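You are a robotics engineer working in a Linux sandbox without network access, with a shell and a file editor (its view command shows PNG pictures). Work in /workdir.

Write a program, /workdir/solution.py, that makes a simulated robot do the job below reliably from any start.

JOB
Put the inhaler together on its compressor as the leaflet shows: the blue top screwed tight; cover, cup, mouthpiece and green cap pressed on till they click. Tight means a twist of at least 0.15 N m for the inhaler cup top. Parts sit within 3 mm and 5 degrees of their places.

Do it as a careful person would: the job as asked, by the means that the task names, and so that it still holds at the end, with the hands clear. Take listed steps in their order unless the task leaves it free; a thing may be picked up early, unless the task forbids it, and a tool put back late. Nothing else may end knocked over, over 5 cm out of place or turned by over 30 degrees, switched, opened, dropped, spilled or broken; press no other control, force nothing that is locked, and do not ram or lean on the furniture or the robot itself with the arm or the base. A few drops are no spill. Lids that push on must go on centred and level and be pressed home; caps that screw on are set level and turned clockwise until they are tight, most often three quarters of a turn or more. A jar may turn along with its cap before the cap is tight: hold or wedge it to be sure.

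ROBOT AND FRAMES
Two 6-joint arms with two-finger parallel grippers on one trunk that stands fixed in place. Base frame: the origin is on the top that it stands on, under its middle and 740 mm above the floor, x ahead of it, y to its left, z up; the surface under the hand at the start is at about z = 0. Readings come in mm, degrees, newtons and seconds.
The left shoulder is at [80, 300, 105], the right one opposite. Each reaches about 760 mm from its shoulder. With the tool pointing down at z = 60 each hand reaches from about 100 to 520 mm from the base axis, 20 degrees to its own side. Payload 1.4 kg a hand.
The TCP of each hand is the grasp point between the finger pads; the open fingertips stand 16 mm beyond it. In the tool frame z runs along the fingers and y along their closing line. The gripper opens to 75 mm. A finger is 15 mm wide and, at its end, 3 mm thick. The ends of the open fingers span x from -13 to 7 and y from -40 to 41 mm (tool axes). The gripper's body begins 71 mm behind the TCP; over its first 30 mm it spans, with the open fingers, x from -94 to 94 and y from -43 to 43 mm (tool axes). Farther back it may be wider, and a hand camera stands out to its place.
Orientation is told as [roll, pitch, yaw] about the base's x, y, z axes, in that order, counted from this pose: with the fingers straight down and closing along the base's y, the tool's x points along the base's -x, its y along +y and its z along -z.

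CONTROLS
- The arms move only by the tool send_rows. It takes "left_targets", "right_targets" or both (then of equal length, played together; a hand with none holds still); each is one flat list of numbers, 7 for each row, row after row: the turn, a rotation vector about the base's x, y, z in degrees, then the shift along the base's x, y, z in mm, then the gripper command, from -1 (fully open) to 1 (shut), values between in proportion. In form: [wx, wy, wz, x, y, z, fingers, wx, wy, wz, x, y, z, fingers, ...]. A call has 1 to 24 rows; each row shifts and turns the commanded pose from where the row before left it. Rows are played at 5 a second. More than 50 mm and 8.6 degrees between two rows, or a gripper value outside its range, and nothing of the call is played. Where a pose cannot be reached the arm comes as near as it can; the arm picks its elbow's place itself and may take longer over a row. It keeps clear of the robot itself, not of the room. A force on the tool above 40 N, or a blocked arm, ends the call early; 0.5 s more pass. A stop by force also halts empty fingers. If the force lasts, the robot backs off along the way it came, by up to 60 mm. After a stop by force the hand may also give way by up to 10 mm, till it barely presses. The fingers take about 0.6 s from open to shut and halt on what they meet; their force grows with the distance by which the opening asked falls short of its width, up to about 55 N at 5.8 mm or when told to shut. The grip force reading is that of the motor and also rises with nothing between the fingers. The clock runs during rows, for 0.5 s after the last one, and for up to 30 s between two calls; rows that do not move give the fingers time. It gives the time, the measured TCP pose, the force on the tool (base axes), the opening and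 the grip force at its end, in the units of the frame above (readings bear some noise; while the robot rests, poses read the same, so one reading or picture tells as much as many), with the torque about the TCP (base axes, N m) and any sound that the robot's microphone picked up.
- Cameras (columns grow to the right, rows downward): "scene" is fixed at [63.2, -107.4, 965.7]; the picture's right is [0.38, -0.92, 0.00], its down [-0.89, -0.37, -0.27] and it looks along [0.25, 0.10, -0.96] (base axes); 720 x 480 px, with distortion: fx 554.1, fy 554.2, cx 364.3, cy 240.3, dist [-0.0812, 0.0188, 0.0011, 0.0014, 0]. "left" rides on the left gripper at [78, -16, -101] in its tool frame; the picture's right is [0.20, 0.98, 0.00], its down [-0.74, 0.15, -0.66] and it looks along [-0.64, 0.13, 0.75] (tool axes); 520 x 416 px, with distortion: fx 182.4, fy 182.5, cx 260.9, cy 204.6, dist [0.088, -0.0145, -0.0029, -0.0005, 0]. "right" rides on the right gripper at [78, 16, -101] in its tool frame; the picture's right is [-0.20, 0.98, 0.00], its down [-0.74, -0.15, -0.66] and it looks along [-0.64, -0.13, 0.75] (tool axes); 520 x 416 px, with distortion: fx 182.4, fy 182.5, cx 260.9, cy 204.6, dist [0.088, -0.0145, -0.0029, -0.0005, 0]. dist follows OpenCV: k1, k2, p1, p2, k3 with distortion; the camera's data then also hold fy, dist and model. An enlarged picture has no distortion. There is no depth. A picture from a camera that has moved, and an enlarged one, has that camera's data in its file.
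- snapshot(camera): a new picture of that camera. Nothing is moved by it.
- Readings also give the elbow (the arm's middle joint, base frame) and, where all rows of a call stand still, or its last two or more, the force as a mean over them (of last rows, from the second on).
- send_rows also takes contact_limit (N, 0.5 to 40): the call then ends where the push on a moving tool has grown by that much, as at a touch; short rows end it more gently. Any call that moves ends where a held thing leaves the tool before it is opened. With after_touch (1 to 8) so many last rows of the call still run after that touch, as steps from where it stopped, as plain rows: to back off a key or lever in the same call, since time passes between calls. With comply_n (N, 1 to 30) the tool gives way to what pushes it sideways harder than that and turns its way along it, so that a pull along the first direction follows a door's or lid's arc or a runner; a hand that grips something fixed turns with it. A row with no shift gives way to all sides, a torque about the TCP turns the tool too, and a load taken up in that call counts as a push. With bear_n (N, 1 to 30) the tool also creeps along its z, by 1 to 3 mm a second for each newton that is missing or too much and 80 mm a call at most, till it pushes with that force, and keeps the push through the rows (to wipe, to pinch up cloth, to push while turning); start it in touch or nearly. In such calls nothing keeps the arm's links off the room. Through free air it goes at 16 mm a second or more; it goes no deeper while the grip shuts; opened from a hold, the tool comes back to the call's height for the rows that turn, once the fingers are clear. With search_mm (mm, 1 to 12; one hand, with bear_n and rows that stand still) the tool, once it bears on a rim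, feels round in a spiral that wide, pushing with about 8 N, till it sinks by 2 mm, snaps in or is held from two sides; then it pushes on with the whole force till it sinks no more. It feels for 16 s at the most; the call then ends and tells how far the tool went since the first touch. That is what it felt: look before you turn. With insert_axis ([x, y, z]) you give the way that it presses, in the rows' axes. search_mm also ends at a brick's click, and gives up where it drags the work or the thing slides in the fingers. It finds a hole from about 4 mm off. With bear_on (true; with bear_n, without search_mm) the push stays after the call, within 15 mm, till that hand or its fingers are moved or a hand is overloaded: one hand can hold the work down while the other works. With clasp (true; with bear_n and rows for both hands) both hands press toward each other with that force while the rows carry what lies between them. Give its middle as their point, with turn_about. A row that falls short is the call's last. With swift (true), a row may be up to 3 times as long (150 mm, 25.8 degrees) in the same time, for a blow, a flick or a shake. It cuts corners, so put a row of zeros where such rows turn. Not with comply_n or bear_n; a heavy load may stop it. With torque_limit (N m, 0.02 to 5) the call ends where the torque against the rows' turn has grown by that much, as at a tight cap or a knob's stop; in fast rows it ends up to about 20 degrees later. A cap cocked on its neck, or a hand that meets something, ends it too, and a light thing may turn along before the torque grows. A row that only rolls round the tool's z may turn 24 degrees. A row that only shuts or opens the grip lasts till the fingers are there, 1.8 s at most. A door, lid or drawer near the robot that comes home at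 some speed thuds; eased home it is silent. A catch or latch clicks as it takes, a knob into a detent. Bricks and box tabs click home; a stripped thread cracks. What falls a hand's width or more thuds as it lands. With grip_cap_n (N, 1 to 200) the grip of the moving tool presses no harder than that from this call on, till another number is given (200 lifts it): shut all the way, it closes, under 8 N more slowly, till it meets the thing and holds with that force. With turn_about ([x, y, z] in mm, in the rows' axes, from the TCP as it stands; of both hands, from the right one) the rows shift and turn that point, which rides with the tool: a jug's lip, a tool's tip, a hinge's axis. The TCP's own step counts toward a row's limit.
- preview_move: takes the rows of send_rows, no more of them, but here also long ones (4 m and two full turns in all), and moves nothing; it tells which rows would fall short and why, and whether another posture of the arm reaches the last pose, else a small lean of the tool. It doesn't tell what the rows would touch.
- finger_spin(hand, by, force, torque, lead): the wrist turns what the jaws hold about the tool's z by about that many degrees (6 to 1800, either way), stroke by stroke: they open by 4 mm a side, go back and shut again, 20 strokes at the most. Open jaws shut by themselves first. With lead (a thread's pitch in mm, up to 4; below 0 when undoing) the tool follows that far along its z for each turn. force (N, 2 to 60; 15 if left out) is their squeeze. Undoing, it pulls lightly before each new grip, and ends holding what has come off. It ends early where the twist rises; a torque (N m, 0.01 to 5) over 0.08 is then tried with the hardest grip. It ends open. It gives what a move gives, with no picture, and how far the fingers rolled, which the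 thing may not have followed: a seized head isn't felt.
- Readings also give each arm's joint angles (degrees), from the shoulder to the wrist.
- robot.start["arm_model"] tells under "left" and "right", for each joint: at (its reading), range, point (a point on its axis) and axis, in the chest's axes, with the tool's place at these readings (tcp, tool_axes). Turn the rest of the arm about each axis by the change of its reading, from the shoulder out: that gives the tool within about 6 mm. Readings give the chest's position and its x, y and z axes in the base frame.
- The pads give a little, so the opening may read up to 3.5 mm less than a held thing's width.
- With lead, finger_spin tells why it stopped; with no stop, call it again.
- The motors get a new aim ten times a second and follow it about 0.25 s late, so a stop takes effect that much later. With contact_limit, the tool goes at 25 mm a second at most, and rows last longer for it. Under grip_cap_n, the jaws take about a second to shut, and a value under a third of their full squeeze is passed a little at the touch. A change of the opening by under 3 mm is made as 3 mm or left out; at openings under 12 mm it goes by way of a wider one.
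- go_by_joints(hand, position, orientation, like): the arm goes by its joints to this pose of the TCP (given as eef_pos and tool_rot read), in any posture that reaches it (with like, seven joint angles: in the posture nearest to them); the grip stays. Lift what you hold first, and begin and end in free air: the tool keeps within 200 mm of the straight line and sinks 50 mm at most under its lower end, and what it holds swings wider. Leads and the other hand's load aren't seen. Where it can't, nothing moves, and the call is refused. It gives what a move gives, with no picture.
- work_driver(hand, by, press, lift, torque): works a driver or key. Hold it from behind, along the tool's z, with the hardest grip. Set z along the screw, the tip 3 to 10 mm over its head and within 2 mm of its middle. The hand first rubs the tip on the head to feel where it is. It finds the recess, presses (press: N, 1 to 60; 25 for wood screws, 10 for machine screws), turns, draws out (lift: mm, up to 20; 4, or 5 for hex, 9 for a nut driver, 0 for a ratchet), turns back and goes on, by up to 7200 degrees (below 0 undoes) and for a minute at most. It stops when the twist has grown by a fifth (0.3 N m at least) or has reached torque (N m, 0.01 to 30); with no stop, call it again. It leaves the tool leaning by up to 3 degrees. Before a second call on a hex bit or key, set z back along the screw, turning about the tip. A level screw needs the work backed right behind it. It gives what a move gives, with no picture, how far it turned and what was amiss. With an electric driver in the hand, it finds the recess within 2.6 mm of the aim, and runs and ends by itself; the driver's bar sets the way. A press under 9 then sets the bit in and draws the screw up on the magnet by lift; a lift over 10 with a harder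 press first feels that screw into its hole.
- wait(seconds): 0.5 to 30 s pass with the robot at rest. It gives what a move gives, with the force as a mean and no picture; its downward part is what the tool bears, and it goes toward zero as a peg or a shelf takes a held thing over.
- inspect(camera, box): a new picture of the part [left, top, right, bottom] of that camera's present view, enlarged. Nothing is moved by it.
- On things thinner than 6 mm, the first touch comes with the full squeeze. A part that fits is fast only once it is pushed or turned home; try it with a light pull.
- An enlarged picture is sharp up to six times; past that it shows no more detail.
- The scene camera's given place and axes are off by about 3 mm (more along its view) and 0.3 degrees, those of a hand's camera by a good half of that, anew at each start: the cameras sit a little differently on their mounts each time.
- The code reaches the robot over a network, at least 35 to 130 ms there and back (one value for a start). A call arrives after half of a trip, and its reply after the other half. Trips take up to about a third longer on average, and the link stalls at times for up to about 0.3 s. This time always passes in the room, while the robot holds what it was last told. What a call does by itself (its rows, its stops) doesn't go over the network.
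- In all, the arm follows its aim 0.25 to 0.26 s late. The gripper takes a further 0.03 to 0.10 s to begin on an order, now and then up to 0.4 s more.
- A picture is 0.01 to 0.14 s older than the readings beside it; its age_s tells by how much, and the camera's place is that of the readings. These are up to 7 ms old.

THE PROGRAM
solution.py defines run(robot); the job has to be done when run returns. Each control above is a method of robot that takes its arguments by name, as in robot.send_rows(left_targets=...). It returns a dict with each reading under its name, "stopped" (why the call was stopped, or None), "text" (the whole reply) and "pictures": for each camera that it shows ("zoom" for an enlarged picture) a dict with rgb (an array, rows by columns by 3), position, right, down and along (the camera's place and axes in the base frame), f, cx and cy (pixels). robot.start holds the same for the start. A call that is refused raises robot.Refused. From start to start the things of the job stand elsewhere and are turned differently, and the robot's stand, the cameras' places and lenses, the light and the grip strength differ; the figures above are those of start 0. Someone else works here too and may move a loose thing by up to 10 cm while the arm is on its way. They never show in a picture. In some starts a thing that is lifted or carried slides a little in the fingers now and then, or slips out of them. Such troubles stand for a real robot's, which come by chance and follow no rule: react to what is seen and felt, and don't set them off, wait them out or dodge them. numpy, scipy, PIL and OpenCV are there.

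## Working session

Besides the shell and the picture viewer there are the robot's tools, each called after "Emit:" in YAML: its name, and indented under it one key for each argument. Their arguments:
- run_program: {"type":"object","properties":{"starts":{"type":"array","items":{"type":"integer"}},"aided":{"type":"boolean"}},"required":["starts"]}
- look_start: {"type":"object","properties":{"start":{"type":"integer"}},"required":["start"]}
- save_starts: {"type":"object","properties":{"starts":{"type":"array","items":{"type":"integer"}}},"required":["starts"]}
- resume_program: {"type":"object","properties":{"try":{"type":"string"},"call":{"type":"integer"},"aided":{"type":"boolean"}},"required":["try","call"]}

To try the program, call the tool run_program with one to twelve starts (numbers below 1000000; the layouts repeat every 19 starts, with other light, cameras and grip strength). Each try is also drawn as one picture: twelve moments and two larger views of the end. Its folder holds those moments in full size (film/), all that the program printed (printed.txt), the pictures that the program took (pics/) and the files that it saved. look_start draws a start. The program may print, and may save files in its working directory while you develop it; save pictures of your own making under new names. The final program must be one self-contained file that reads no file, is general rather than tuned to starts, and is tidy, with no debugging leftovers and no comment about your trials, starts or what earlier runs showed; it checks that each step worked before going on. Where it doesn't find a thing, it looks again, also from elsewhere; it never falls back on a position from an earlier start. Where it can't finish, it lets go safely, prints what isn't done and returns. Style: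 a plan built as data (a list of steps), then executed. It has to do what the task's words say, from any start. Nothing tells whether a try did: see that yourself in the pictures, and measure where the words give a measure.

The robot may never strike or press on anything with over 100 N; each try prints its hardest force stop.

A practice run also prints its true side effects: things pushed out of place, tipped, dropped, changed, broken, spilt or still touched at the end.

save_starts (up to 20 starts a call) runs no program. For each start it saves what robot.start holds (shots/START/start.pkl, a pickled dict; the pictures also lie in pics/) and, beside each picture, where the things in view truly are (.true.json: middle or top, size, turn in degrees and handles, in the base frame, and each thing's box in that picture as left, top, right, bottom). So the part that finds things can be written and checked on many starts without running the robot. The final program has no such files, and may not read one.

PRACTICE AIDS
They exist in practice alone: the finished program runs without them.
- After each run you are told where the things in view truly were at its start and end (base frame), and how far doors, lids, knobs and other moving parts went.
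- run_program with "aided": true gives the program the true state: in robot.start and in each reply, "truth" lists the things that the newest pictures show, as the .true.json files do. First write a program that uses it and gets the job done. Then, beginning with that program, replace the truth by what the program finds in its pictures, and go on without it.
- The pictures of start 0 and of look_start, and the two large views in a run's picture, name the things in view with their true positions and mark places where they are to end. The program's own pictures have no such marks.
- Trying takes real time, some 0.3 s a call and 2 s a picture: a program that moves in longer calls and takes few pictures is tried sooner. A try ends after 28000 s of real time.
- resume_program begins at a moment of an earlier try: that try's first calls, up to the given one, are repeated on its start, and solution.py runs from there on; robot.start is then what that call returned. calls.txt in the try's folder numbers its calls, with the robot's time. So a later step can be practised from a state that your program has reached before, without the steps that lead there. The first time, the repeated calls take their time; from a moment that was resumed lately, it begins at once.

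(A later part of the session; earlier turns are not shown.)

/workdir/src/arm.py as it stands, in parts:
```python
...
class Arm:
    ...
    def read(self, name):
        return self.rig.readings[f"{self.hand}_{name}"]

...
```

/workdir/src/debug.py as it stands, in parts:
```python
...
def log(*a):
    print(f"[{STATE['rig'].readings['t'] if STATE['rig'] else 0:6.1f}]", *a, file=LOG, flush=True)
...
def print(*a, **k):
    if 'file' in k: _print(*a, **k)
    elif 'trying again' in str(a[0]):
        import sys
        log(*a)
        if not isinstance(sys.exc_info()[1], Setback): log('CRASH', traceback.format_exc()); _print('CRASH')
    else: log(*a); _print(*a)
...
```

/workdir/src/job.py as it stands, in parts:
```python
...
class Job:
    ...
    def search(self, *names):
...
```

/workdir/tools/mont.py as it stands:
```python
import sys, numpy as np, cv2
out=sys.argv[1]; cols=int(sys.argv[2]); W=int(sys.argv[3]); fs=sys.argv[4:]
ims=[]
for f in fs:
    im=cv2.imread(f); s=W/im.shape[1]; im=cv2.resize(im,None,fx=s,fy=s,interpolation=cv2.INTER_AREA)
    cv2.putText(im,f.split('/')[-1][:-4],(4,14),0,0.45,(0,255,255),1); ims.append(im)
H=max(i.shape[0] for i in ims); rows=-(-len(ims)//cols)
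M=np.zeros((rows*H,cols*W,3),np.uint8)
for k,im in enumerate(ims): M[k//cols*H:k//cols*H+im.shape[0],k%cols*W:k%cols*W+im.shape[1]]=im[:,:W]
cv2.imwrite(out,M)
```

Emit:
run_program:
  starts: [102,103,100,105,108,67]
  aided: true

```text
start 102: the program ran to its end; ended at 1063 s after 593 calls; force stops 0; side effects: none; picture: runs/034_start102/film.png
truly, at the start (base frame, mm): inhaler compressor middle [380.0, 41.0, 49.0], turned -86.0 degrees; felt air filter middle [126.0, 238.0, 9.0], turned -92.0 degrees; mist jet cone middle [306.0, 225.0, 31.0], turned 118.0 degrees; air filter cover middle [148.0, 170.0, 20.0], turned 169.0 degrees; inhaler medicine cup middle [196.0, -18.0, 27.0], turned 59.0 degrees; inhaler cup top middle [408.0, -240.0, 29.0], turned -66.0 degrees; inhaler mouthpiece middle [316.0, -135.0, 20.0], turned 53.0 degrees; air valve cap middle [157.0, 352.0, 7.0], turned 135.0 degrees; inhaler leaflet middle [561.0, 40.0, 133.0], turned -90.0 degrees; blue work board middle [289.0, 10.0, 11.0], turned -90.0 degrees
truly, at the end (base frame, mm): inhaler compressor middle [381.0, 41.0, 49.0], turned -86.0 degrees; mist jet cone middle [383.0, 1.0, 115.0], turned 152.0 degrees; air filter cover middle [377.0, 87.0, 89.0], turned 23.0 degrees; inhaler medicine cup middle [383.0, 1.0, 100.0], turned 173.0 degrees; inhaler cup top middle [383.0, 1.0, 136.0], turned -47.0 degrees; inhaler mouthpiece middle [365.0, 0.0, 164.0], turned -87.0 degrees; air valve cap middle [383.0, 1.0, 185.0], turned -101.0 degrees
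truly, parts that move: left sliding door slides from 0 (shut) to 519 (open) mm: 519 at the start, 519 to 519 on the way, 519 at the end
The inhaler is put together.

start 103: the program ran to its end; ended at 1861 s after 1095 calls; force stops 0; side effects: none; picture: runs/034_start103/film.png
truly, at the start (base frame, mm): inhaler compressor middle [396.0, 27.0, 49.0], turned -92.0 degrees; felt air filter middle [251.0, -98.0, 19.0], turned 95.0 degrees; mist jet cone middle [444.0, 187.0, 31.0], turned 91.0 degrees; air filter cover middle [212.0, 109.0, 21.0], turned 120.0 degrees; inhaler medicine cup middle [272.0, 14.0, 27.0], turned 176.0 degrees; inhaler cup top middle [440.0, -244.0, 29.0], turned -68.0 degrees; inhaler mouthpiece middle [315.0, -118.0, 20.0], turned -175.0 degrees; air valve cap middle [203.0, 220.0, 15.0], turned -114.0 degrees; blue work board middle [331.0, -7.0, 11.0], turned -86.0 degrees; inhaler leaflet middle [605.0, 30.0, 133.0], turned -91.0 degrees
truly, at the end (base frame, mm): inhaler compressor middle [396.0, 27.0, 49.0], turned -93.0 degrees; mist jet cone middle [394.0, -13.0, 115.0], turned 135.0 degrees; air filter cover middle [399.0, 73.0, 89.0], turned -168.0 degrees; inhaler medicine cup middle [394.0, -13.0, 100.0], turned -154.0 degrees; inhaler cup top middle [394.0, -13.0, 136.0], turned -54.0 degrees; inhaler mouthpiece middle [376.0, -12.0, 164.0], turned -94.0 degrees; air valve cap middle [394.0, -13.0, 185.0], turned -147.0 degrees
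truly, parts that move: left sliding door slides from 0 (shut) to 519 (open) mm: 519 at the start, 519 to 519 on the way, 519 at the end
The inhaler is put together.

start 100: the program ran to its end; ended at 1102 s after 605 calls; force stops 0; side effects: none; picture: runs/034_start100/film.png
truly, at the start (base frame, mm): inhaler compressor middle [369.0, 54.0, 49.0], turned -97.0 degrees; felt air filter middle [216.0, 23.0, 19.0], turned 167.0 degrees; mist jet cone middle [410.0, 205.0, 31.0], turned 147.0 degrees; air filter cover middle [336.0, 278.0, 19.0], turned -21.0 degrees; inhaler medicine cup middle [120.0, -135.0, 19.0], turned 8.0 degrees; inhaler cup top middle [365.0, -229.0, 29.0], turned -87.0 degrees; inhaler mouthpiece middle [454.0, -82.0, 20.0], turned -69.0 degrees; air valve cap middle [276.0, 342.0, 7.0], turned 61.0 degrees; blue work board middle [337.0, 5.0, 11.0], turned -87.0 degrees; inhaler leaflet middle [608.0, -37.0, 133.0], turned -91.0 degrees
truly, at the end (base frame, mm): inhaler compressor middle [369.0, 55.0, 49.0], turned -97.0 degrees; mist jet cone middle [365.0, 15.0, 115.0], turned 124.0 degrees; air filter cover middle [375.0, 101.0, 89.0], turned -179.0 degrees; inhaler medicine cup middle [365.0, 15.0, 100.0], turned 21.0 degrees; inhaler cup top middle [365.0, 15.0, 136.0], turned -48.0 degrees; inhaler mouthpiece middle [346.0, 18.0, 163.0], turned -97.0 degrees; air valve cap middle [364.0, 16.0, 186.0], turned 129.0 degrees
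truly, parts that move: left sliding door slides from 0 (shut) to 519 (open) mm: 519 at the start, 519 to 519 on the way, 519 at the end
The inhaler is put together.

start 105: the program ran to its end; ended at 1164 s after 645 calls; force stops 0; side effects: none; picture: runs/034_start105/film.png
truly, at the start (base frame, mm): inhaler compressor middle [354.0, 21.0, 49.0], turned -54.0 degrees; felt air filter middle [220.0, 244.0, 19.0], turned 64.0 degrees; mist jet cone middle [463.0, 163.0, 31.0], turned -58.0 degrees; air filter cover middle [442.0, 253.0, 21.0], turned -2.0 degrees; inhaler medicine cup middle [241.0, -220.0, 27.0], turned -49.0 degrees; inhaler cup top middle [391.0, -235.0, 29.0], turned 20.0 degrees; inhaler mouthpiece middle [375.0, -160.0, 20.0], turned 109.0 degrees; air valve cap middle [240.0, 370.0, 7.0], turned 75.0 degrees; blue work board middle [339.0, 10.0, 11.0], turned -90.0 degrees; inhaler leaflet middle [617.0, 58.0, 133.0], turned -91.0 degrees
truly, at the end (base frame, mm): inhaler compressor middle [353.0, 22.0, 49.0], turned -55.0 degrees; mist jet cone middle [376.0, -10.0, 115.0], turned 53.0 degrees; air filter cover middle [327.0, 60.0, 89.0], turned -147.0 degrees; inhaler medicine cup middle [376.0, -11.0, 100.0], turned -83.0 degrees; inhaler cup top middle [376.0, -11.0, 136.0], turned 52.0 degrees; inhaler mouthpiece middle [361.0, -22.0, 164.0], turned -53.0 degrees; air valve cap middle [375.0, -11.0, 186.0], turned 111.0 degrees
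truly, parts that move: left sliding door slides from 0 (shut) to 519 (open) mm: 519 at the start, 519 to 519 on the way, 519 at the end
The inhaler is put together.

start 108: the program ran to its end; ended at 1061 s after 602 calls; force stops 0; side effects: none; picture: runs/034_start108/film.png
truly, at the start (base frame, mm): inhaler compressor middle [342.0, -39.0, 49.0], turned 165.0 degrees; felt air filter middle [249.0, 111.0, 19.0], turned 105.0 degrees; mist jet cone middle [414.0, 177.0, 31.0], turned 75.0 degrees; air filter cover middle [422.0, 251.0, 21.0], turned 93.0 degrees; inhaler medicine cup middle [207.0, 36.0, 27.0], turned 169.0 degrees; inhaler cup top middle [444.0, -220.0, 29.0], turned 136.0 degrees; inhaler mouthpiece middle [353.0, -188.0, 20.0], turned -137.0 degrees; air valve cap middle [283.0, 332.0, 7.0], turned -147.0 degrees; blue work board middle [339.0, 13.0, 11.0], turned -90.0 degrees; inhaler leaflet middle [621.0, 44.0, 133.0], turned -90.0 degrees
truly, at the end (base frame, mm): inhaler compressor middle [343.0, -38.0, 49.0], turned 165.0 degrees; mist jet cone middle [304.0, -27.0, 115.0], turned 90.0 degrees; air filter cover middle [387.0, -50.0, 89.0], turned 48.0 degrees; inhaler medicine cup middle [304.0, -28.0, 100.0], turned 43.0 degrees; inhaler cup top middle [304.0, -28.0, 136.0], turned 167.0 degrees; inhaler mouthpiece middle [309.0, -10.0, 164.0], turned 165.0 degrees; air valve cap middle [304.0, -28.0, 185.0], turned -102.0 degrees
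truly, parts that move: left sliding door slides from 0 (shut) to 519 (open) mm: 519 at the start, 519 to 519 on the way, 519 at the end
The inhaler is put together.

start 67: the program ran to its end; ended at 1115 s after 628 calls; force stops 0; side effects: none; picture: runs/034_start67/film.png
truly, at the start (base frame, mm): inhaler compressor middle [354.0, 21.0, 49.0], turned -54.0 degrees; felt air filter middle [220.0, 244.0, 19.0], turned 64.0 degrees; mist jet cone middle [463.0, 163.0, 31.0], turned -58.0 degrees; air filter cover middle [442.0, 253.0, 21.0], turned -2.0 degrees; inhaler medicine cup middle [241.0, -220.0, 27.0], turned -49.0 degrees; inhaler cup top middle [391.0, -235.0, 29.0], turned 20.0 degrees; inhaler mouthpiece middle [375.0, -160.0, 20.0], turned 109.0 degrees; air valve cap middle [240.0, 370.0, 7.0], turned 75.0 degrees; blue work board middle [339.0, 10.0, 11.0], turned -90.0 degrees; inhaler leaflet middle [617.0, 58.0, 133.0], turned -91.0 degrees
truly, at the end (base frame, mm): inhaler compressor middle [353.0, 21.0, 49.0], turned -55.0 degrees; mist jet cone middle [376.0, -11.0, 115.0], turned -82.0 degrees; air filter cover middle [326.0, 59.0, 89.0], turned -117.0 degrees; inhaler medicine cup middle [376.0, -11.0, 100.0], turned -58.0 degrees; inhaler cup top middle [376.0, -11.0, 136.0], turned 54.0 degrees; inhaler mouthpiece middle [360.0, -21.0, 164.0], turned -57.0 degrees; air valve cap middle [375.0, -11.0, 185.0], turned 37.0 degrees
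truly, parts that move: left sliding door slides from 0 (shut) to 519 (open) mm: 519 at the start, 519 to 519 on the way, 519 at the end
The inhaler is put together.
```

```bash
cd /workdir && for s in 102 103 100 105 108 67; do echo "== $s"; grep -E "SETBACK|DONE|CRASH|  twist" runs/034_start$s/log.txt | cut -c1-130 | awk '/  twist/{for(i=1;i<=NF;i++) if($i=="twist") t=t" "$(i+1); next} /torque grew/{t=t" S"; next} {if(t!=""){print "   twists" t; t=""}; if($0 !~ /DONE/ || $0 ~ /top|mouth|cap/) print}'; done
```

```text
== 102
   twists 0.07 0.03 0.06 0.05 0.05 0.06 0.00 0.26
[ 725.9] DONE top real 1152
[ 819.6] SETBACK the mouthpiece can't be lined up
[ 928.4] DONE mouthpiece real 1509
[1054.0] DONE cap real 1667
== 103
[  91.5] SETBACK the filter has slid in the fingers
[ 184.1] SETBACK the filter isn't on its seat
[ 344.6] SETBACK no way to take the filter to its place
[ 729.0] SETBACK the filter keeps eluding the hand
[ 836.2] SETBACK not found: filter
   twists 0.03 0.05 0.09 0.09 0.08 0.04 0.04 0.00 0.24 S 0.49
[1572.3] DONE top real 2016
[1752.9] DONE mouthpiece real 2304
[1852.3] DONE cap real 2438
== 100
   twists 0.08 0.03 0.06 0.04 0.04 0.09 0.03 S 0.47
[ 748.8] DONE top real 1095
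[ 958.1] SETBACK the mouthpiece doesn't click
[1013.8] DONE mouthpiece real 1523
[1092.8] DONE cap real 1628
== 105
   twists 0.00 0.03 0.02 0.07 0.05 0.05 0.05 0.34
[ 785.4] DONE top real 1223
[1087.0] DONE mouthpiece real 1682
[1154.5] DONE cap real 1773
== 108
   twists 0.04 0.07 0.03 0.03 0.02 0.06 0.06 0.06 S 0.22 S 0.30
[ 762.2] DONE top real 1163
[ 930.9] DONE mouthpiece real 1428
[1051.5] DONE cap real 1580
== 67
   twists 0.04 -0.00 0.04 0.05 -0.01 0.06 0.00 0.34
[ 712.7] DONE top real 1122
[1048.8] DONE mouthpiece real 1652
[1105.5] DONE cap real 1728
```

```bash
cd /workdir && grep -E "filter" runs/034_start102/log.txt | head -12 | cut -c1-200; echo; awk '/DONE filter/{exit} {print}' runs/034_start103/log.txt | grep -v -E "  wide .* ok|  close .* ok|  trim|route" | cut -c1-215 | sed -n '8,140p'
```

```text
[  12.1]  recognise filter 0.75 [122.8 234.5   9.2] tilt 90 dir 178 0.5s ov005 filter true [126.0, 238.0, 9.0] yaw -92.0 tilt 90 z [-2.0, 20.0]
[  12.1] plan filter left final w 18.6 alpha 60 h 23 q [ 20   6 137  66  81  15] [ 31 -14 142  -8  82  -5] 9.0s
[  33.9]  recognise filter 0.74 [123.2 235.3   9.8] tilt 91 dir -2 0.2s ov010 filter true [126.0, 238.0, 9.0] yaw -92.0 tilt 90 z [-2.0, 20.0]
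[  43.4]   grip filter sup 0.74/0.74/0.74 n 69 [ 0.3  1.  -0.3] [ 0.   2.8 -0. ] op 17.8 6.7 ov011
[  53.0]   grip filter sup 0.59/0.59/0.59 n 33 [-0.4  0.1  0.2] [ 0.  -0.5 -0. ] op 17.8 7.7 
[  53.0] seat filter miss [-4.2  2.2 65.6] tilt 1.9  ERR 1.1 0.5 -0.8 truetilt 178
[  70.2]   grip filter sup 0.73/0.73/0.73 n 60 [-0.1  0.  -0. ] [ 0.1 -0.7 -0.2] op 17.8 6.7 
[  70.2] seat filter miss [-0.8  0.7 16.7] tilt 0.6  ERR 0.2 -0.5 -0.7 truetilt 179
[  83.2]   grip filter sup 0.74/0.71/0.74 n 62 [ 0. -0. -0.] [-0.   0.3  0. ] op 17.8 6.8 
[  83.2] seat filter miss [-0.5 -0.3 13.8] tilt 0.2  ERR 0.0 0.5 -0.6 truetilt 180
[  85.4]   grip filter sup 0.75/0.74/0.75 n 60 [-0.   0.   0.1] [-0.  -0.1  0. ] op 17.8 6.6 
[  85.4] seat filter miss [-0.2 -0.1 13.9] tilt 0.2  ERR -0.1 -0.6 -0.5 truetilt 180

[  12.3]  recognise cup 0.73 [271.4  20.7  26.5] tilt 90 dir -180 1.0s ov008 cup true [272.0, 14.0, 27.0] yaw 176.0 tilt 90 z [8.0, 46.0]
[  12.3] plan filter left final w 18.6 alpha 20 h 28 q [  77   31   92   53  110 -104] [  47   20   92   62  109 -106] 2.5s
[  35.1]  recognise filter 0.77 [251.  -91.7  18.6] tilt 0 dir 22 0.2s ov010 filter true [251.0, -98.0, 19.0] yaw 95.0 tilt 0 z [8.0, 30.0]
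[  44.1]   atpick [-0.1 -0.   1.1] F [-0.1  1.2  0.7]
[  49.0]   grip filter sup 0.45/0.41/0.45 n 71 [0.9 2.5 0.6] [-0.2 -0.  -0.1] op 18.0 5.2 ov011
[  54.4]   grip filter sup 0.49/0.49/0.49 n 74 [-1.2  1.4 -0.2] [0.  0.1 0. ] op 18.0 5.1 
[  54.4] seat filter miss [-3.1 -2.2 21.5] tilt 0.7  ERR 0.6 -0.0 -0.9 truetilt 1
[  61.3]   grip filter sup 0.47/0.47/0.47 n 74 [-0.1  0.   0.1] [-0.  -0.1 -0. ] op 18.0 5.0 
[  61.3] seat filter miss [ 1.1  1.6 14.8] tilt 0.5  ERR 0.7 0.3 -1.6 truetilt 1
[  71.4]   grip filter sup 0.48/0.48/0.48 n 74 [ 0.1 -0.  -0.1] [0. 0. 0.] op 18.0 5.3 
[  71.4] seat filter miss [ 0.4  1.5 14.4] tilt 0.6  ERR -0.3 -0.0 -1.0 truetilt 1
[  78.3]   grip filter sup 0.47/0.47/0.47 n 74 [-0.1 -0.   0.1] [0. 0. 0.] op 18.0 5.4 
[  78.3] seat filter miss [ 1.1  2.  15.2] tilt 0.6  ERR 0.4 0.0 -1.2 truetilt 1
[  91.5]   grip filter sup 0.37/0.45/0.45 n 71 [-2.4  2.7  5.3] [-2.2  5.1 -0.8] op 18.0 5.3 
[  91.5] seat filter miss [ 2.4 -1.3  9.8] tilt 5.6  ERR 3.6 1.4 -6.6 truetilt 1
[  91.5] SETBACK the filter has slid in the fingers
[  91.5] filter: the filter has slid in the fingers; trying again
[  97.5] plan filter left final w 18.6 alpha 15 h 35 q [  47   20   82   72  109 -108] [22 25 80 70 75 94] 8.5s
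[ 121.0]   grip filter sup 0.47/0.48/0.48 n 72 [ 1.  -0.   0.7] [-0.4  1.  -0.1] op 18.0 5.4 
[ 121.0] seat filter miss [ 7.  -2.1 27.1] tilt 1.0  ERR 1.9 1.3 -6.3 truetilt 6
[ 130.0]   grip filter sup 0.48/0.48/0.48 n 71 [-0.3  0.1  0.5] [-0.1  0.2 -0. ] op 18.0 5.4 
[ 130.0] seat filter miss [ 2.2  0.1 14.3] tilt 0.8  ERR 2.0 2.1 -7.1 truetilt 6
[ 136.9]   grip filter sup 0.46/0.48/0.48 n 71 [ 0.1 -0.   0.1] [ 0.   0.6 -0. ] op 18.0 5.5 
[ 136.9] seat filter miss [ 1.4 -0.6 14.7] tilt 1.7  ERR 2.4 1.8 -6.7 truetilt 6
[ 152.0]   grip filter sup 0.46/0.49/0.49 n 71 [-0.5  0.1  0.3] [-0.1 -0.9  0. ] op 18.0 5.5 
[ 152.0] seat filter miss [ 1.4  0.9 13.5] tilt 0.7  ERR 2.5 2.0 -6.9 truetilt 7
[ 160.6]   grip filter sup 0.49/0.50/0.50 n 71 [-1.6  0.2  1.1] [-0.1 -2.   0.1] op 18.0 5.4 
[ 160.6] seat filter miss [ 1.8  1.5 13.6] tilt 2.3  ERR 2.8 1.6 -8.9 truetilt 7
[ 178.2]   push dip [-0.8  0.4  2.3] F [-4.8  1.9 -1.1] op 18.0
[ 180.4]   push line [ 0.2 -0.   3.1] F [ 3.4 -2.2  2.3] op 18.0
[ 184.1] onseat filter none ov045 filter true [396.0, 76.0, 91.0] yaw -5.0 tilt 43 z [74.0, 108.0]
[ 184.1] onseat filter none ov046 ov047 filter true [396.0, 76.0, 91.0] yaw -5.0 tilt 43 z [74.0, 108.0]
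[ 184.1] SETBACK the filter isn't on its seat
[ 184.1] filter: the filter isn't on its seat; trying again
[ 197.6] onseat filter 0.34 [-1.2 -0.7  2.5] tilt 4.4 yaw 0.1 0s ov048 filter true [396.0, 76.0, 91.0] yaw -5.0 tilt 43 z [74.0, 108.0] 
[ 197.6]  recognise filter 0.60 [397.9  81.   85. ] tilt 85 dir 101 0.4s ov049 filter true [396.0, 76.0, 91.0] yaw -5.0 tilt 43 z [74.0, 108.0]
[ 206.6] onseat filter 0.34 [-0.6 -0.7 -1.1] tilt 3.0 yaw 0.0 0s ov050 filter true [396.0, 76.0, 91.0] yaw -5.0 tilt 43 z [74.0, 108.0] 
[ 206.6]  recognise filter 0.59 [397.9  81.1  84.9] tilt 83 dir 105 0.4s ov051 filter true [396.0, 76.0, 91.0] yaw -5.0 tilt 43 z [74.0, 108.0]
[ 212.8]   wide l FAIL sup 0.98 n 13 [-0.2  2.6  0.2] [ 0.5  0.1 -0.2] err [ 0.3 -0.   0.5  0.8  0.7  1.5  6.2  5.7  1.7] ov052
[ 212.8]   wide l FAIL sup 0.98 n 13 [-0.2  2.6  0.2] [ 0.6  0.1 -0.2] err [ 0.3 -0.   0.5  0.8  0.7  1.5  6.2  5.7  1.7] ov053
[ 212.8] onseat filter none ov054 filter true [396.0, 76.0, 91.0] yaw -5.0 tilt 43 z [74.0, 108.0]
[ 212.8]  recognise filter 0.17 [119.4 321.3   9.4] tilt 90 dir 178 0.4s ov055 filter true [396.0, 76.0, 91.0] yaw -5.0 tilt 43 z [74.0, 108.0]
[ 219.9] onseat filter 0.27 [1.  0.9 1.9] tilt 3.5 yaw 0.1 0s ov057 filter true [396.0, 76.0, 91.0] yaw -5.0 tilt 43 z [74.0, 108.0] 
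[ 219.9]  recognise filter 0.61 [407.8  72.3  84.9] tilt 92 dir -29 0.5s ov058 filter true [396.0, 76.0, 91.0] yaw -5.0 tilt 43 z [74.0, 108.0]
[ 219.9] plan filter left via [310.  189.   17.3] tilt 90 w 18.6 alpha 70 h 7 q [34 25 80 55 91  3] [ 20   0 126  45  71 -70] 10.1s
[ 240.5]  recognise filter 0.41 [400.8  80.3  84. ] tilt 82 dir -156 0.3s ov060 filter true [396.0, 76.0, 91.0] yaw -5.0 tilt 43 z [74.0, 108.0]
[ 240.5]  recognise filter 0.44 [400.1  80.4  84.8] tilt 98 dir 23 0.4s ov061 filter true [396.0, 76.0, 91.0] yaw -5.0 tilt 43 z [74.0, 108.0]
[ 249.4] onseat filter 0.37 [-1.2 -0.7  2.4] tilt 4.3 yaw 0.1 0s ov062 filter true [396.0, 76.0, 91.0] yaw -5.0 tilt 43 z [74.0, 108.0] 
[ 249.4]  recognise filter 0.60 [397.9  81.   84.9] tilt 96 dir -79 0.4s ov063 filter true [396.0, 76.0, 91.0] yaw -5.0 tilt 43 z [74.0, 108.0]
[ 258.4] onseat filter 0.35 [-1.2 -0.5  2.5] tilt 4.6 yaw 0.1 0s ov064 filter true [396.0, 76.0, 91.0] yaw -5.0 tilt 43 z [74.0, 108.0] 
[ 258.4]  recognise filter 0.59 [397.8  81.2  85. ] tilt 107 dir -74 0.4s ov065 filter true [396.0, 76.0, 91.0] yaw -5.0 tilt 43 z [74.0, 108.0]
[ 264.7]   wide l FAIL sup 0.90 n 12 [-0.1  1.6  0.1] [ 0.3  0.  -0.1] err [0.4 0.1 0.4 1.3 0.8 1.7 4.5 4.5 2. ] ov066
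[ 264.7]   wide l FAIL sup 0.98 n 11 [-0.2  1.6  0.1] [ 0.3  0.1 -0.2] err [0.4 0.1 0.4 1.3 0.8 1.7 4.5 4.5 2. ] ov067
[ 264.7] onseat filter none ov068 filter true [396.0, 76.0, 91.0] yaw -5.0 tilt 43 z [74.0, 108.0]
[ 271.3] onseat filter 0.26 [1.  0.9 1.9] tilt 2.6 yaw 0.0 0s ov070 filter true [396.0, 76.0, 91.0] yaw -5.0 tilt 43 z [74.0, 108.0] 
[ 271.3]  recognise filter 0.64 [407.5  71.7  84.8] tilt 90 dir 150 0.6s ov071 filter true [396.0, 76.0, 91.0] yaw -5.0 tilt 43 z [74.0, 108.0]
[ 277.8] onseat filter none ov073 filter true [396.0, 76.0, 91.0] yaw -5.0 tilt 43 z [74.0, 108.0]
[ 277.8]  recognise filter 0.64 [407.9  75.2  85. ] tilt 89 dir -11 0.3s ov074 filter true [396.0, 76.0, 91.0] yaw -5.0 tilt 43 z [74.0, 108.0]
[ 283.4] onseat filter 0.34 [0.3 0.4 7.8] tilt 0.7 yaw 0.0 0s ov076 filter true [396.0, 76.0, 91.0] yaw -5.0 tilt 43 z [74.0, 108.0] 
[ 288.7] onseat filter 0.34 [0.5 0.8 0.8] tilt 2.0 yaw 0.0 0s ov078 filter true [396.0, 76.0, 91.0] yaw -5.0 tilt 43 z [74.0, 108.0] 
[ 288.7]  recognise filter 0.36 [408.6  72.   86.4] tilt 94 dir 9 0.9s ov079 filter true [396.0, 76.0, 91.0] yaw -5.0 tilt 43 z [74.0, 108.0]
[ 306.7] onseat filter none ov081 filter true [396.0, 76.0, 91.0] yaw -5.0 tilt 43 z [74.0, 108.0]
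[ 313.3] onseat filter none ov083 filter true [396.0, 76.0, 91.0] yaw -5.0 tilt 43 z [74.0, 108.0]
[ 317.9] onseat filter none ov085 filter true [396.0, 76.0, 91.0] yaw -5.0 tilt 43 z [74.0, 108.0]
[ 323.1] onseat filter none ov087 filter true [396.0, 76.0, 91.0] yaw -5.0 tilt 43 z [74.0, 108.0]
[ 323.1]  recognise filter 0.37 [463.4 317.3   9.3] tilt 90 dir 12 0.6s ov088 filter true [396.0, 76.0, 91.0] yaw -5.0 tilt 43 z [74.0, 108.0]
[ 323.1]  recognise filter 0.48 [401.1 101.7  84.6] tilt 92 dir -96 0.4s ov089 filter true [396.0, 76.0, 91.0] yaw -5.0 tilt 43 z [74.0, 108.0]
[ 323.1]  recognise filter 0.49 [401.8 104.   83.8] tilt 93 dir -96 0.4s ov090 filter true [396.0, 76.0, 91.0] yaw -5.0 tilt 43 z [74.0, 108.0]
[ 330.1] onseat filter none ov092 filter true [396.0, 76.0, 91.0] yaw -5.0 tilt 43 z [74.0, 108.0]
[ 330.1]  recognise filter 0.40 [475.2 329.8   9.6] tilt 90 dir 39 0.6s ov093 filter true [396.0, 76.0, 91.0] yaw -5.0 tilt 43 z [74.0, 108.0]
[ 330.1]  recognise filter 0.42 [482.9 338.3   9.2] tilt 90 dir 37 0.7s ov094 filter true [396.0, 76.0, 91.0] yaw -5.0 tilt 43 z [74.0, 108.0]
[ 330.1]  recognise filter 0.52 [403.1 104.2  84. ] tilt 93 dir -97 0.7s ov095 filter true [396.0, 76.0, 91.0] yaw -5.0 tilt 43 z [74.0, 108.0]
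[ 330.1]  recognise filter 0.51 [402.3 101.5  84.6] tilt 84 dir 86 0.5s ov096 filter true [396.0, 76.0, 91.0] yaw -5.0 tilt 43 z [74.0, 108.0]
[ 344.6] SETBACK no way to take the filter to its place
[ 344.6] filter: no way to take the filter to its place; trying again
[ 356.2] onseat filter 0.34 [-1.2 -0.5  2.4] tilt 4.3 yaw 0.1 0s ov097 filter true [396.0, 76.0, 91.0] yaw -5.0 tilt 43 z [74.0, 108.0] 
[ 356.2]  recognise filter 0.58 [397.8  81.2  84.8] tilt 83 dir 105 0.4s ov098 filter true [396.0, 76.0, 91.0] yaw -5.0 tilt 43 z [74.0, 108.0]
[ 365.4] onseat filter 0.34 [-1.2 -0.6  2.4] tilt 4.4 yaw 0.1 0s ov099 filter true [396.0, 76.0, 91.0] yaw -5.0 tilt 43 z [74.0, 108.0] 
[ 365.4]  recognise filter 0.61 [397.8  81.3  85. ] tilt 74 dir 108 0.4s ov100 filter true [396.0, 76.0, 91.0] yaw -5.0 tilt 43 z [74.0, 108.0]
[ 371.7]   wide l FAIL sup 0.98 n 13 [-2.3  3.9 -0.4] [0.8 0.4 0.1] err [ 0.4 -0.4  0.5  0.9  1.   1.7  2.9  5.4  0.6] ov101
[ 371.7]   wide l FAIL sup 0.98 n 13 [-2.2  3.8 -0.4] [0.8 0.4 0.1] err [ 0.4 -0.4  0.5  0.9  1.   1.7  2.9  5.4  0.6] ov102
[ 371.7] onseat filter none ov103 filter true [396.0, 76.0, 91.0] yaw -5.0 tilt 43 z [74.0, 108.0]
[ 378.2] onseat filter 0.26 [0.9 0.8 1.6] tilt 3.0 yaw 0.0 0s ov105 filter true [396.0, 76.0, 91.0] yaw -5.0 tilt 43 z [74.0, 108.0] 
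[ 378.2]  recognise filter 0.63 [407.7  71.7  84.6] tilt 92 dir -31 0.5s ov106 filter true [396.0, 76.0, 91.0] yaw -5.0 tilt 43 z [74.0, 108.0]
[ 384.5] onseat filter 0.25 [1.1 1.7 1.9] tilt 4.9 yaw 0.0 0s ov108 filter true [396.0, 76.0, 91.0] yaw -5.0 tilt 43 z [74.0, 108.0] 
[ 384.5]  recognise filter 0.02 [555.8 243.4   9.3] tilt 90 dir 96 0.2s ov109 filter true [396.0, 76.0, 91.0] yaw -5.0 tilt 43 z [74.0, 108.0]
[ 384.5]  recognise filter 0.61 [408.5  74.7  84.8] tilt 92 dir 170 0.3s ov110 filter true [396.0, 76.0, 91.0] yaw -5.0 tilt 43 z [74.0, 108.0]
[ 390.4] onseat filter 0.45 [ 0.1  0.6 -0.4] tilt 1.5 yaw -0.0 0s ov112 filter true [396.0, 76.0, 91.0] yaw -5.0 tilt 43 z [74.0, 108.0] 
[ 395.7] onseat filter 0.28 [-0.1 -0.1  0.1] tilt 1.2 yaw 0.0 0s ov114 filter true [396.0, 76.0, 91.0] yaw -5.0 tilt 43 z [74.0, 108.0] 
[ 395.7]  recognise filter 0.40 [408.7  71.9  86.9] tilt 88 dir 178 0.8s ov115 filter true [396.0, 76.0, 91.0] yaw -5.0 tilt 43 z [74.0, 108.0]
[ 413.6] onseat filter none ov117 filter true [396.0, 76.0, 91.0] yaw -5.0 tilt 43 z [74.0, 108.0]
[ 413.6]  recognise filter 0.21 [ 115.1 -301.3    9.2] tilt 90 dir 92 0.4s ov118 filter true [396.0, 76.0, 91.0] yaw -5.0 tilt 43 z [74.0, 108.0]
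[ 420.2] onseat filter none ov120 filter true [396.0, 76.0, 91.0] yaw -5.0 tilt 43 z [74.0, 108.0]
[ 425.0] onseat filter none ov122 filter true [396.0, 76.0, 91.0] yaw -5.0 tilt 43 z [74.0, 108.0]
[ 430.2] onseat filter none ov124 filter true [396.0, 76.0, 91.0] yaw -5.0 tilt 43 z [74.0, 108.0]
[ 430.2]  recognise filter 0.37 [463.3 317.    9.5] tilt 90 dir -168 0.6s ov125 filter true [396.0, 76.0, 91.0] yaw -5.0 tilt 43 z [74.0, 108.0]
[ 430.2]  recognise filter 0.48 [401.1 101.8  84.6] tilt 92 dir -97 0.3s ov126 filter true [396.0, 76.0, 91.0] yaw -5.0 tilt 43 z [74.0, 108.0]
[ 430.2]  recognise filter 0.49 [401.  101.4  84.5] tilt 94 dir -95 0.4s ov127 filter true [396.0, 76.0, 91.0] yaw -5.0 tilt 43 z [74.0, 108.0]
[ 437.1] onseat filter none ov129 filter true [396.0, 76.0, 91.0] yaw -5.0 tilt 43 z [74.0, 108.0]
[ 437.1]  recognise filter 0.36 [475.6 328.1   9.7] tilt 90 dir -142 0.8s ov130 filter true [396.0, 76.0, 91.0] yaw -5.0 tilt 43 z [74.0, 108.0]
[ 437.1]  recognise filter 0.40 [483.4 336.4   9.5] tilt 90 dir 46 0.8s ov131 filter true [396.0, 76.0, 91.0] yaw -5.0 tilt 43 z [74.0, 108.0]
[ 437.1]  recognise filter 0.51 [402.3 102.4  84.7] tilt 92 dir -98 0.8s ov132 filter true [396.0, 76.0, 91.0] yaw -5.0 tilt 43 z [74.0, 108.0]
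[ 437.1]  recognise filter 0.55 [402.4 101.5  84.3] tilt 101 dir -92 0.5s ov133 filter true [396.0, 76.0, 91.0] yaw -5.0 tilt 43 z [74.0, 108.0]
[ 451.6] plan filter left via [310.  189.   17.3] tilt 90 w 18.6 alpha 70 h 7 q [34 23 83 52 98 21] [ 20   1 125  46  70 -70] 12.1s
[ 469.4]  recognise filter 0.57 [398.4  82.5  87.8] tilt 86 dir -133 0.2s ov135 filter true [396.0, 76.0, 91.0] yaw -5.0 tilt 43 z [74.0, 108.0]
[ 469.4] plan filter left via [310. 200.   8.] tilt 0 w 18.6 alpha 50 h 23 q [ 55  24  95  55 128 -75] [ -1  -9 142  29  41 -69] 10.1s
[ 488.1]  recognise filter 0.31 [398.4  81.3  85.8] tilt 94 dir -89 0.2s ov137 filter true [396.0, 76.0, 91.0] yaw -5.0 tilt 43 z [74.0, 108.0]
[ 488.1]  recognise filter 0.39 [397.7  81.5  84.1] tilt 98 dir -73 0.3s ov138 filter true [396.0, 76.0, 91.0] yaw -5.0 tilt 43 z [74.0, 108.0]
[ 500.4] onseat filter 0.34 [-0.6 -0.7 -1.1] tilt 3.0 yaw 0.0 0s ov139 filter true [396.0, 76.0, 91.0] yaw -5.0 tilt 43 z [74.0, 108.0] 
[ 500.4]  recognise filter 0.58 [397.9  80.9  84.8] tilt 95 dir -80 0.5s ov140 filter true [396.0, 76.0, 91.0] yaw -5.0 tilt 43 z [74.0, 108.0]
[ 509.5] onseat filter 0.35 [-1.2 -0.8  2.3] tilt 4.1 yaw 0.0 0s ov141 filter true [396.0, 76.0, 91.0] yaw -5.0 tilt 43 z [74.0, 108.0] 
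[ 509.5]  recognise filter 0.58 [397.8  81.2  85.1] tilt 75 dir 108 0.5s ov142 filter true [396.0, 76.0, 91.0] yaw -5.0 tilt 43 z [74.0, 108.0]
[ 515.8]   wide l FAIL sup 0.95 n 10 [-0.1  1.8  0.2] [ 0.3  0.  -0.2] err [ 0.4 -0.1  1.1  1.1  0.7  1.9  4.3  5.3  0.2] ov143
[ 515.8]   wide l FAIL sup 0.95 n 10 [-0.2  1.8  0.1] [ 0.4  0.1 -0.2] err [ 0.4 -0.1  1.1  1.1  0.7  1.9  4.3  5.3  0.2] ov144
[ 515.8] onseat filter none ov145 filter true [396.0, 76.0, 91.0] yaw -5.0 tilt 43 z [74.0, 108.0]
[ 522.6] onseat filter 0.28 [0.9 0.8 1.5] tilt 2.9 yaw 0.0 0s ov147 filter true [396.0, 76.0, 91.0] yaw -5.0 tilt 43 z [74.0, 108.0] 
[ 522.6]  recognise filter 0.10 [468.2 189.9  14.9] tilt 0 dir 28 0.3s ov148 filter true [396.0, 76.0, 91.0] yaw -5.0 tilt 43 z [74.0, 108.0]
[ 522.6]  recognise filter 0.64 [406.5  72.7  85. ] tilt 93 dir -32 0.6s ov149 filter true [396.0, 76.0, 91.0] yaw -5.0 tilt 43 z [74.0, 108.0]
[ 529.4] onseat filter 0.25 [1.  1.7 1.6] tilt 5.3 yaw 0.0 0s ov151 filter true [396.0, 76.0, 91.0] yaw -5.0 tilt 43 z [74.0, 108.0] 
[ 529.4]  recognise filter 0.61 [407.7  75.2  84.8] tilt 87 dir -9 0.2s ov152 filter true [396.0, 76.0, 91.0] yaw -5.0 tilt 43 z [74.0, 108.0]
[ 535.0] onseat filter 0.40 [ 0.3  0.2 10.2] tilt 1.7 yaw 0.0 0s ov154 filter true [396.0, 76.0, 91.0] yaw -5.0 tilt 43 z [74.0, 108.0] 
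[ 540.3] onseat filter 0.30 [0.5 0.8 0.8] tilt 2.1 yaw 0.0 0s ov156 filter true [396.0, 76.0, 91.0] yaw -5.0 tilt 43 z [74.0, 108.0] 
[ 540.3]  recognise filter 0.44 [408.2  70.8  87. ] tilt 92 dir -11 0.9s ov157 filter true [396.0, 76.0, 91.0] yaw -5.0 tilt 43 z [74.0, 108.0]
[ 558.3] onseat filter none ov159 filter true [396.0, 76.0, 91.0] yaw -5.0 tilt 43 z [74.0, 108.0]
[ 564.5] onseat filter none ov161 filter true [396.0, 76.0, 91.0] yaw -5.0 tilt 43 z [74.0, 108.0]
[ 569.2] onseat filter none ov163 filter true [396.0, 76.0, 91.0] yaw -5.0 tilt 43 z [74.0, 108.0]
[ 574.4] onseat filter none ov165 filter true [396.0, 76.0, 91.0] yaw -5.0 tilt 43 z [74.0, 108.0]
[ 574.4]  recognise filter 0.36 [463.7 319.9   9.5] tilt 90 dir -168 0.6s ov166 filter true [396.0, 76.0, 91.0] yaw -5.0 tilt 43 z [74.0, 108.0]
[ 574.4]  recognise filter 0.51 [400.7 102.3  85.4] tilt 89 dir -98 0.3s ov167 filter true [396.0, 76.0, 91.0] yaw -5.0 tilt 43 z [74.0, 108.0]
[ 574.4]  recognise filter 0.42 [399.  105.3  88. ] tilt 83 dir -97 0.4s ov168 filter true [396.0, 76.0, 91.0] yaw -5.0 tilt 43 z [74.0, 108.0]
[ 581.4] onseat filter none ov170 filter true [396.0, 76.0, 91.0] yaw -5.0 tilt 43 z [74.0, 108.0]
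[ 581.4]  recognise filter 0.36 [476.5 331.8   9.3] tilt 90 dir -142 0.6s ov171 filter true [396.0, 76.0, 91.0] yaw -5.0 tilt 43 z [74.0, 108.0]
[ 581.4]  recognise filter 0.55 [402.7 102.2  84. ] tilt 95 dir -96 0.6s ov172 filter true [396.0, 76.0, 91.0] yaw -5.0 tilt 43 z [74.0, 108.0]
```

```bash
cd /workdir && grep -n -E "  close|  wide" runs/034_start103/log.txt | sed -n '1,14p' | sed 's/err.*\] ov/ov/' | cut -c1-140; python tools/mont.py /tmp/m.jpg 3 520 runs/034_start103/ov{011,014,026,030,045,049}.jpg
```

```text
10:[  35.1]   wide l ok sup 0.79 n 123 [ -4.8 -16.7   5.2] [-1.7  0.6 -1.3] ov009
14:[  54.4]   wide l ok sup 0.79 n 233 [ 1.2  3.8 -3.3] [0.7 0.1 0.3] ov012
16:[  54.4]   close l ok sup 0.83 n 142 [ 0.2  0.3 -0.8] [-0.2  0.2 -0. ] ov013 ov014
19:[  61.3]   wide l ok sup 0.76 n 225 [-0.4 -0.6  0.1] [ 0.2 -0.2 -0.1] ov015
21:[  61.3]   close l ok sup 0.75 n 124 [-0.4 -0.3 -0.1] [-0.   0.1 -0. ] ov016 ov017
24:[  71.4]   wide l ok sup 0.77 n 228 [ 0.6  0.2 -0.1] [ 0.1 -0.1  0.1] ov018
26:[  71.4]   close l ok sup 0.77 n 132 [ 0.4  0.3 -0.1] [-0.1  0.1  0. ] ov019 ov020
29:[  78.3]   wide l ok sup 0.78 n 222 [ 0.  -0.2  0.1] [ 0.2 -0.1  0. ] ov021
31:[  78.3]   close l ok sup 0.77 n 126 [-0.1  0.1 -0.2] [-0.1  0.  -0. ] ov022 ov023
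34:[  91.5]   wide l ok sup 0.78 n 220 [-0.2 -0.9  0.2] [ 0.1 -0.1 -0.1] ov024
36:[  91.5]   close l ok sup 0.75 n 122 [-0.3 -0.6 -0.3] [-0.1  0.1 -0. ] ov025 ov026
41:[ 121.0]   wide l ok sup 0.78 n 186 [-5.9  1.7 -1.7] [-0.  -0.1  0. ] ov027
43:[ 121.0]   close l ok sup 0.76 n 186 [-0.9  0.3 -0.9] [-0.1 -0.1  0.1] ov028 ov029
46:[ 130.0]   wide l ok sup 0.75 n 171 [-0.7 -0.4  0. ] [-0.1 -0.2 -0. ] ov030
```

View /tmp/m.jpg

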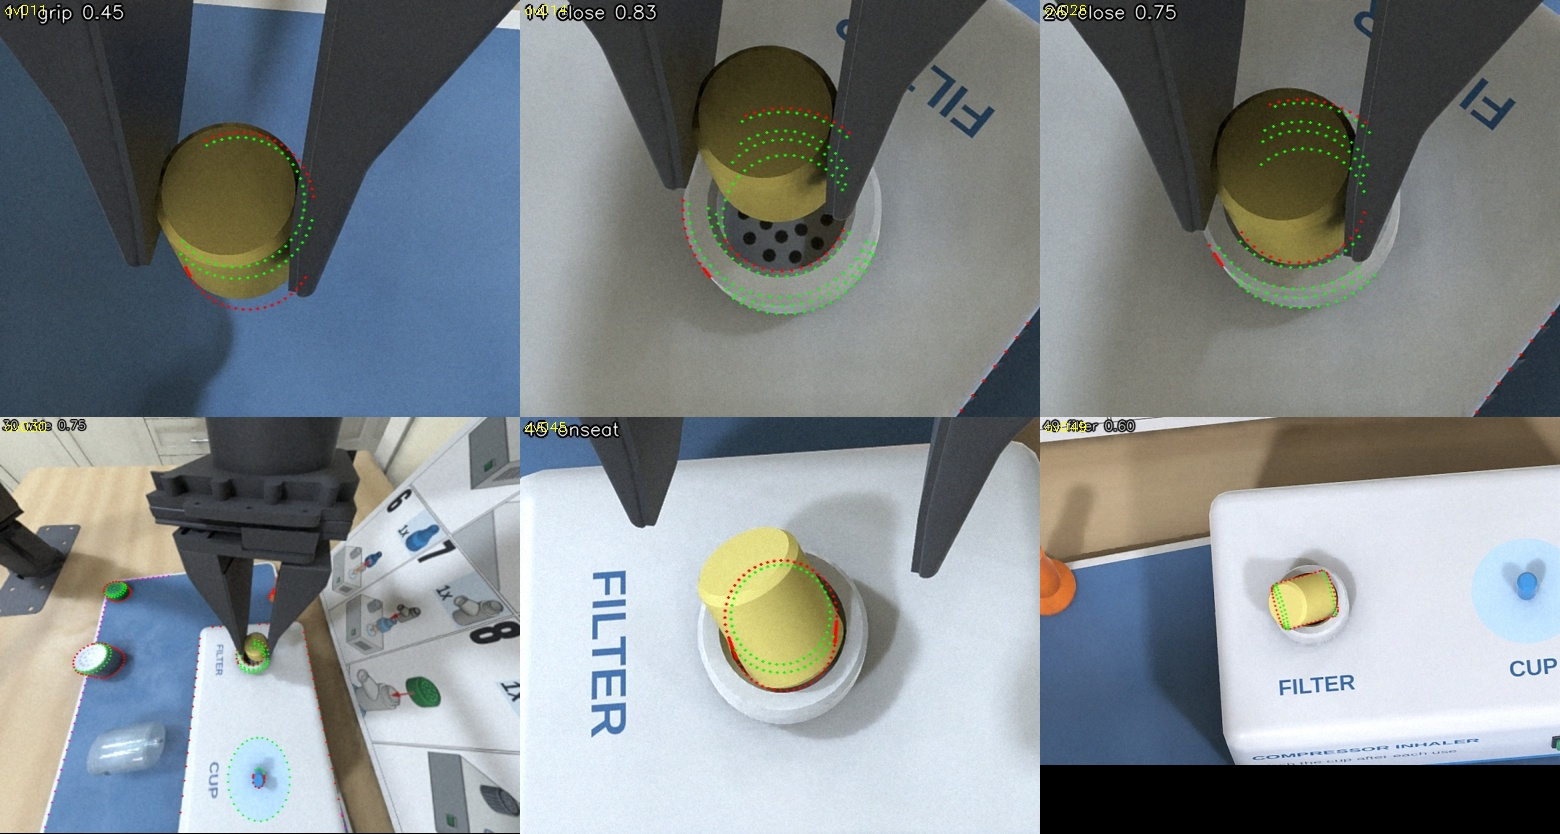

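```bash
cd /workdir && python - <<'E'
import re,glob,numpy as np
allv=[]
for d in sorted(glob.glob('runs/02[678]_start*')+glob.glob('runs/034*')):
    L=open(d+'/log.txt').read().split('\n'); per={'l':[], 'r':[]}; hand=None; acc=None
    for l in L:
        m=re.search(r'\] plan (\w+) (\w)',l)
        if m: hand=m.group(2)
        if 'atpick' in l: acc=[]
        g=re.search(r'grip (\w+) sup (\S+) n \d+ \[(.*?)\]',l)
        if g and acc is not None and g.group(1) in ('cover','top','cap','filter','cone'):
            acc.append(np.fromstring(g.group(3),sep=' '))
            if len(acc)==2: per[hand].append(sum(acc)); acc=None
    s=d[-3:]
    for h,v in per.items():
        if len(v)>=3: v=np.array(v); s+=f'  {h} n{len(v)} med {np.median(v,0).round(1)} sdy {v[:,1].std():.1f}'; allv.append((h=='l',*np.median(v,0)))
    print(s)
A=np.array(allv); print(A[A[:,0]==1][:,1:].mean(0),A[A[:,0]==1][:,1:].std(0))
E
python tools/mont.py /tmp/m.jpg 3 520 shots/{1,2,3}/pics/000_left.png runs/034_start103/pics/000_left.png shots/{1,2}/pics/000_right.png
```

```text
t25  l n5 med [-0.7  0.   1.3] sdy 0.4
t32  l n5 med [-1.8  0.3  0.9] sdy 0.6  r n3 med [-0.5  0.8  0.5] sdy 0.6
t36  l n6 med [0.6 2.2 0.6] sdy 0.3
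t41  l n3 med [-1.2 -0.4  0.4] sdy 1.2  r n3 med [-0.1 -1.1 -0.2] sdy 0.3
t49  l n5 med [ 0.8 -0.6  0.1] sdy 0.4
t50  l n5 med [-0.4  0.7  0.6] sdy 0.3
t52  r n5 med [0.  0.9 0.4] sdy 0.6
t53  l n4 med [-0.2  3.8  0.2] sdy 0.3  r n3 med [-0.6  0.4 -0.2] sdy 0.3
t57  l n6 med [-0.6 -1.2  0.3] sdy 0.4
t59  l n3 med [ 0.2 -0.8  1.7] sdy 0.2
t19  r n5 med [-0.4 -0.5  0.5] sdy 0.5
t38  l n5 med [-0.4  1.   0.2] sdy 0.4
t58  r n5 med [0.4 0.9 0. ] sdy 0.3
t59  l n5 med [ 0.8 -1.3  1.3] sdy 0.8
t61  l n5 med [0.7 1.2 1.2] sdy 0.3
t62  l n6 med [-0.3  1.2  0.2] sdy 0.4
t64  l n3 med [-0.7  2.1  0.2] sdy 1.1
t65  l n3 med [-2.  -1.4 -0.1] sdy 0.3  r n3 med [ 0.6  0.5 -0.9] sdy 0.2
t66  l n5 med [-0.5  0.6  0.4] sdy 0.4
t67  l n5 med [0.  1.2 0.7] sdy 0.3
t73  r n4 med [0.5 1.4 1. ] sdy 0.4
t75  r n3 med [-0.2 -0.9  0.5] sdy 0.3
t64  l n5 med [-0.4  2.1  0.3] sdy 0.6
t76  l n5 med [-0.4  0.7  0.1] sdy 0.1
t78  l n5 med [-0.4  1.6  0.7] sdy 0.4
t79  r n5 med [-0.1  0.2  0.3] sdy 0.5
t80  l n5 med [0.4 0.5 0.5] sdy 0.2
t81  l n6 med [0.4 2.4 0.6] sdy 1.0
t82  l n5 med [ 0.  -0.2  1. ] sdy 0.5
t83  l n5 med [0.2 0.2 0.6] sdy 0.3
t85  l n5 med [-1.3 -0.2  0. ] sdy 0.2
t86  l n6 med [0.4 0.8 1.5] sdy 0.3
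t87  l n5 med [-0.2 -0.4  1.3] sdy 0.3
t89  l n5 med [0.4 1.2 0.8] sdy 0.4  r n3 med [0.6 0.3 0.3] sdy 0.1
100  l n5 med [-0.5  0.5  0.5] sdy 0.4
102  l n5 med [0.1 0.7 0.5] sdy 0.4
103  l n4 med [-1.   3.   0.3] sdy 0.5  r n3 med [ 0.1 -0.2  0.5] sdy 0.7
105  l n5 med [-1.1  1.7  0.7] sdy 0.5
108  l n5 med [-0.9  1.2  0.7] sdy 0.4  r n3 med [0.2 0.5 0.3] sdy 0.4
t67  l n5 med [0.  1.1 0.7] sdy 0.1
[-0.29264706  0.75294118  0.61764706] [0.68707953 1.1905227  0.43906357]
```

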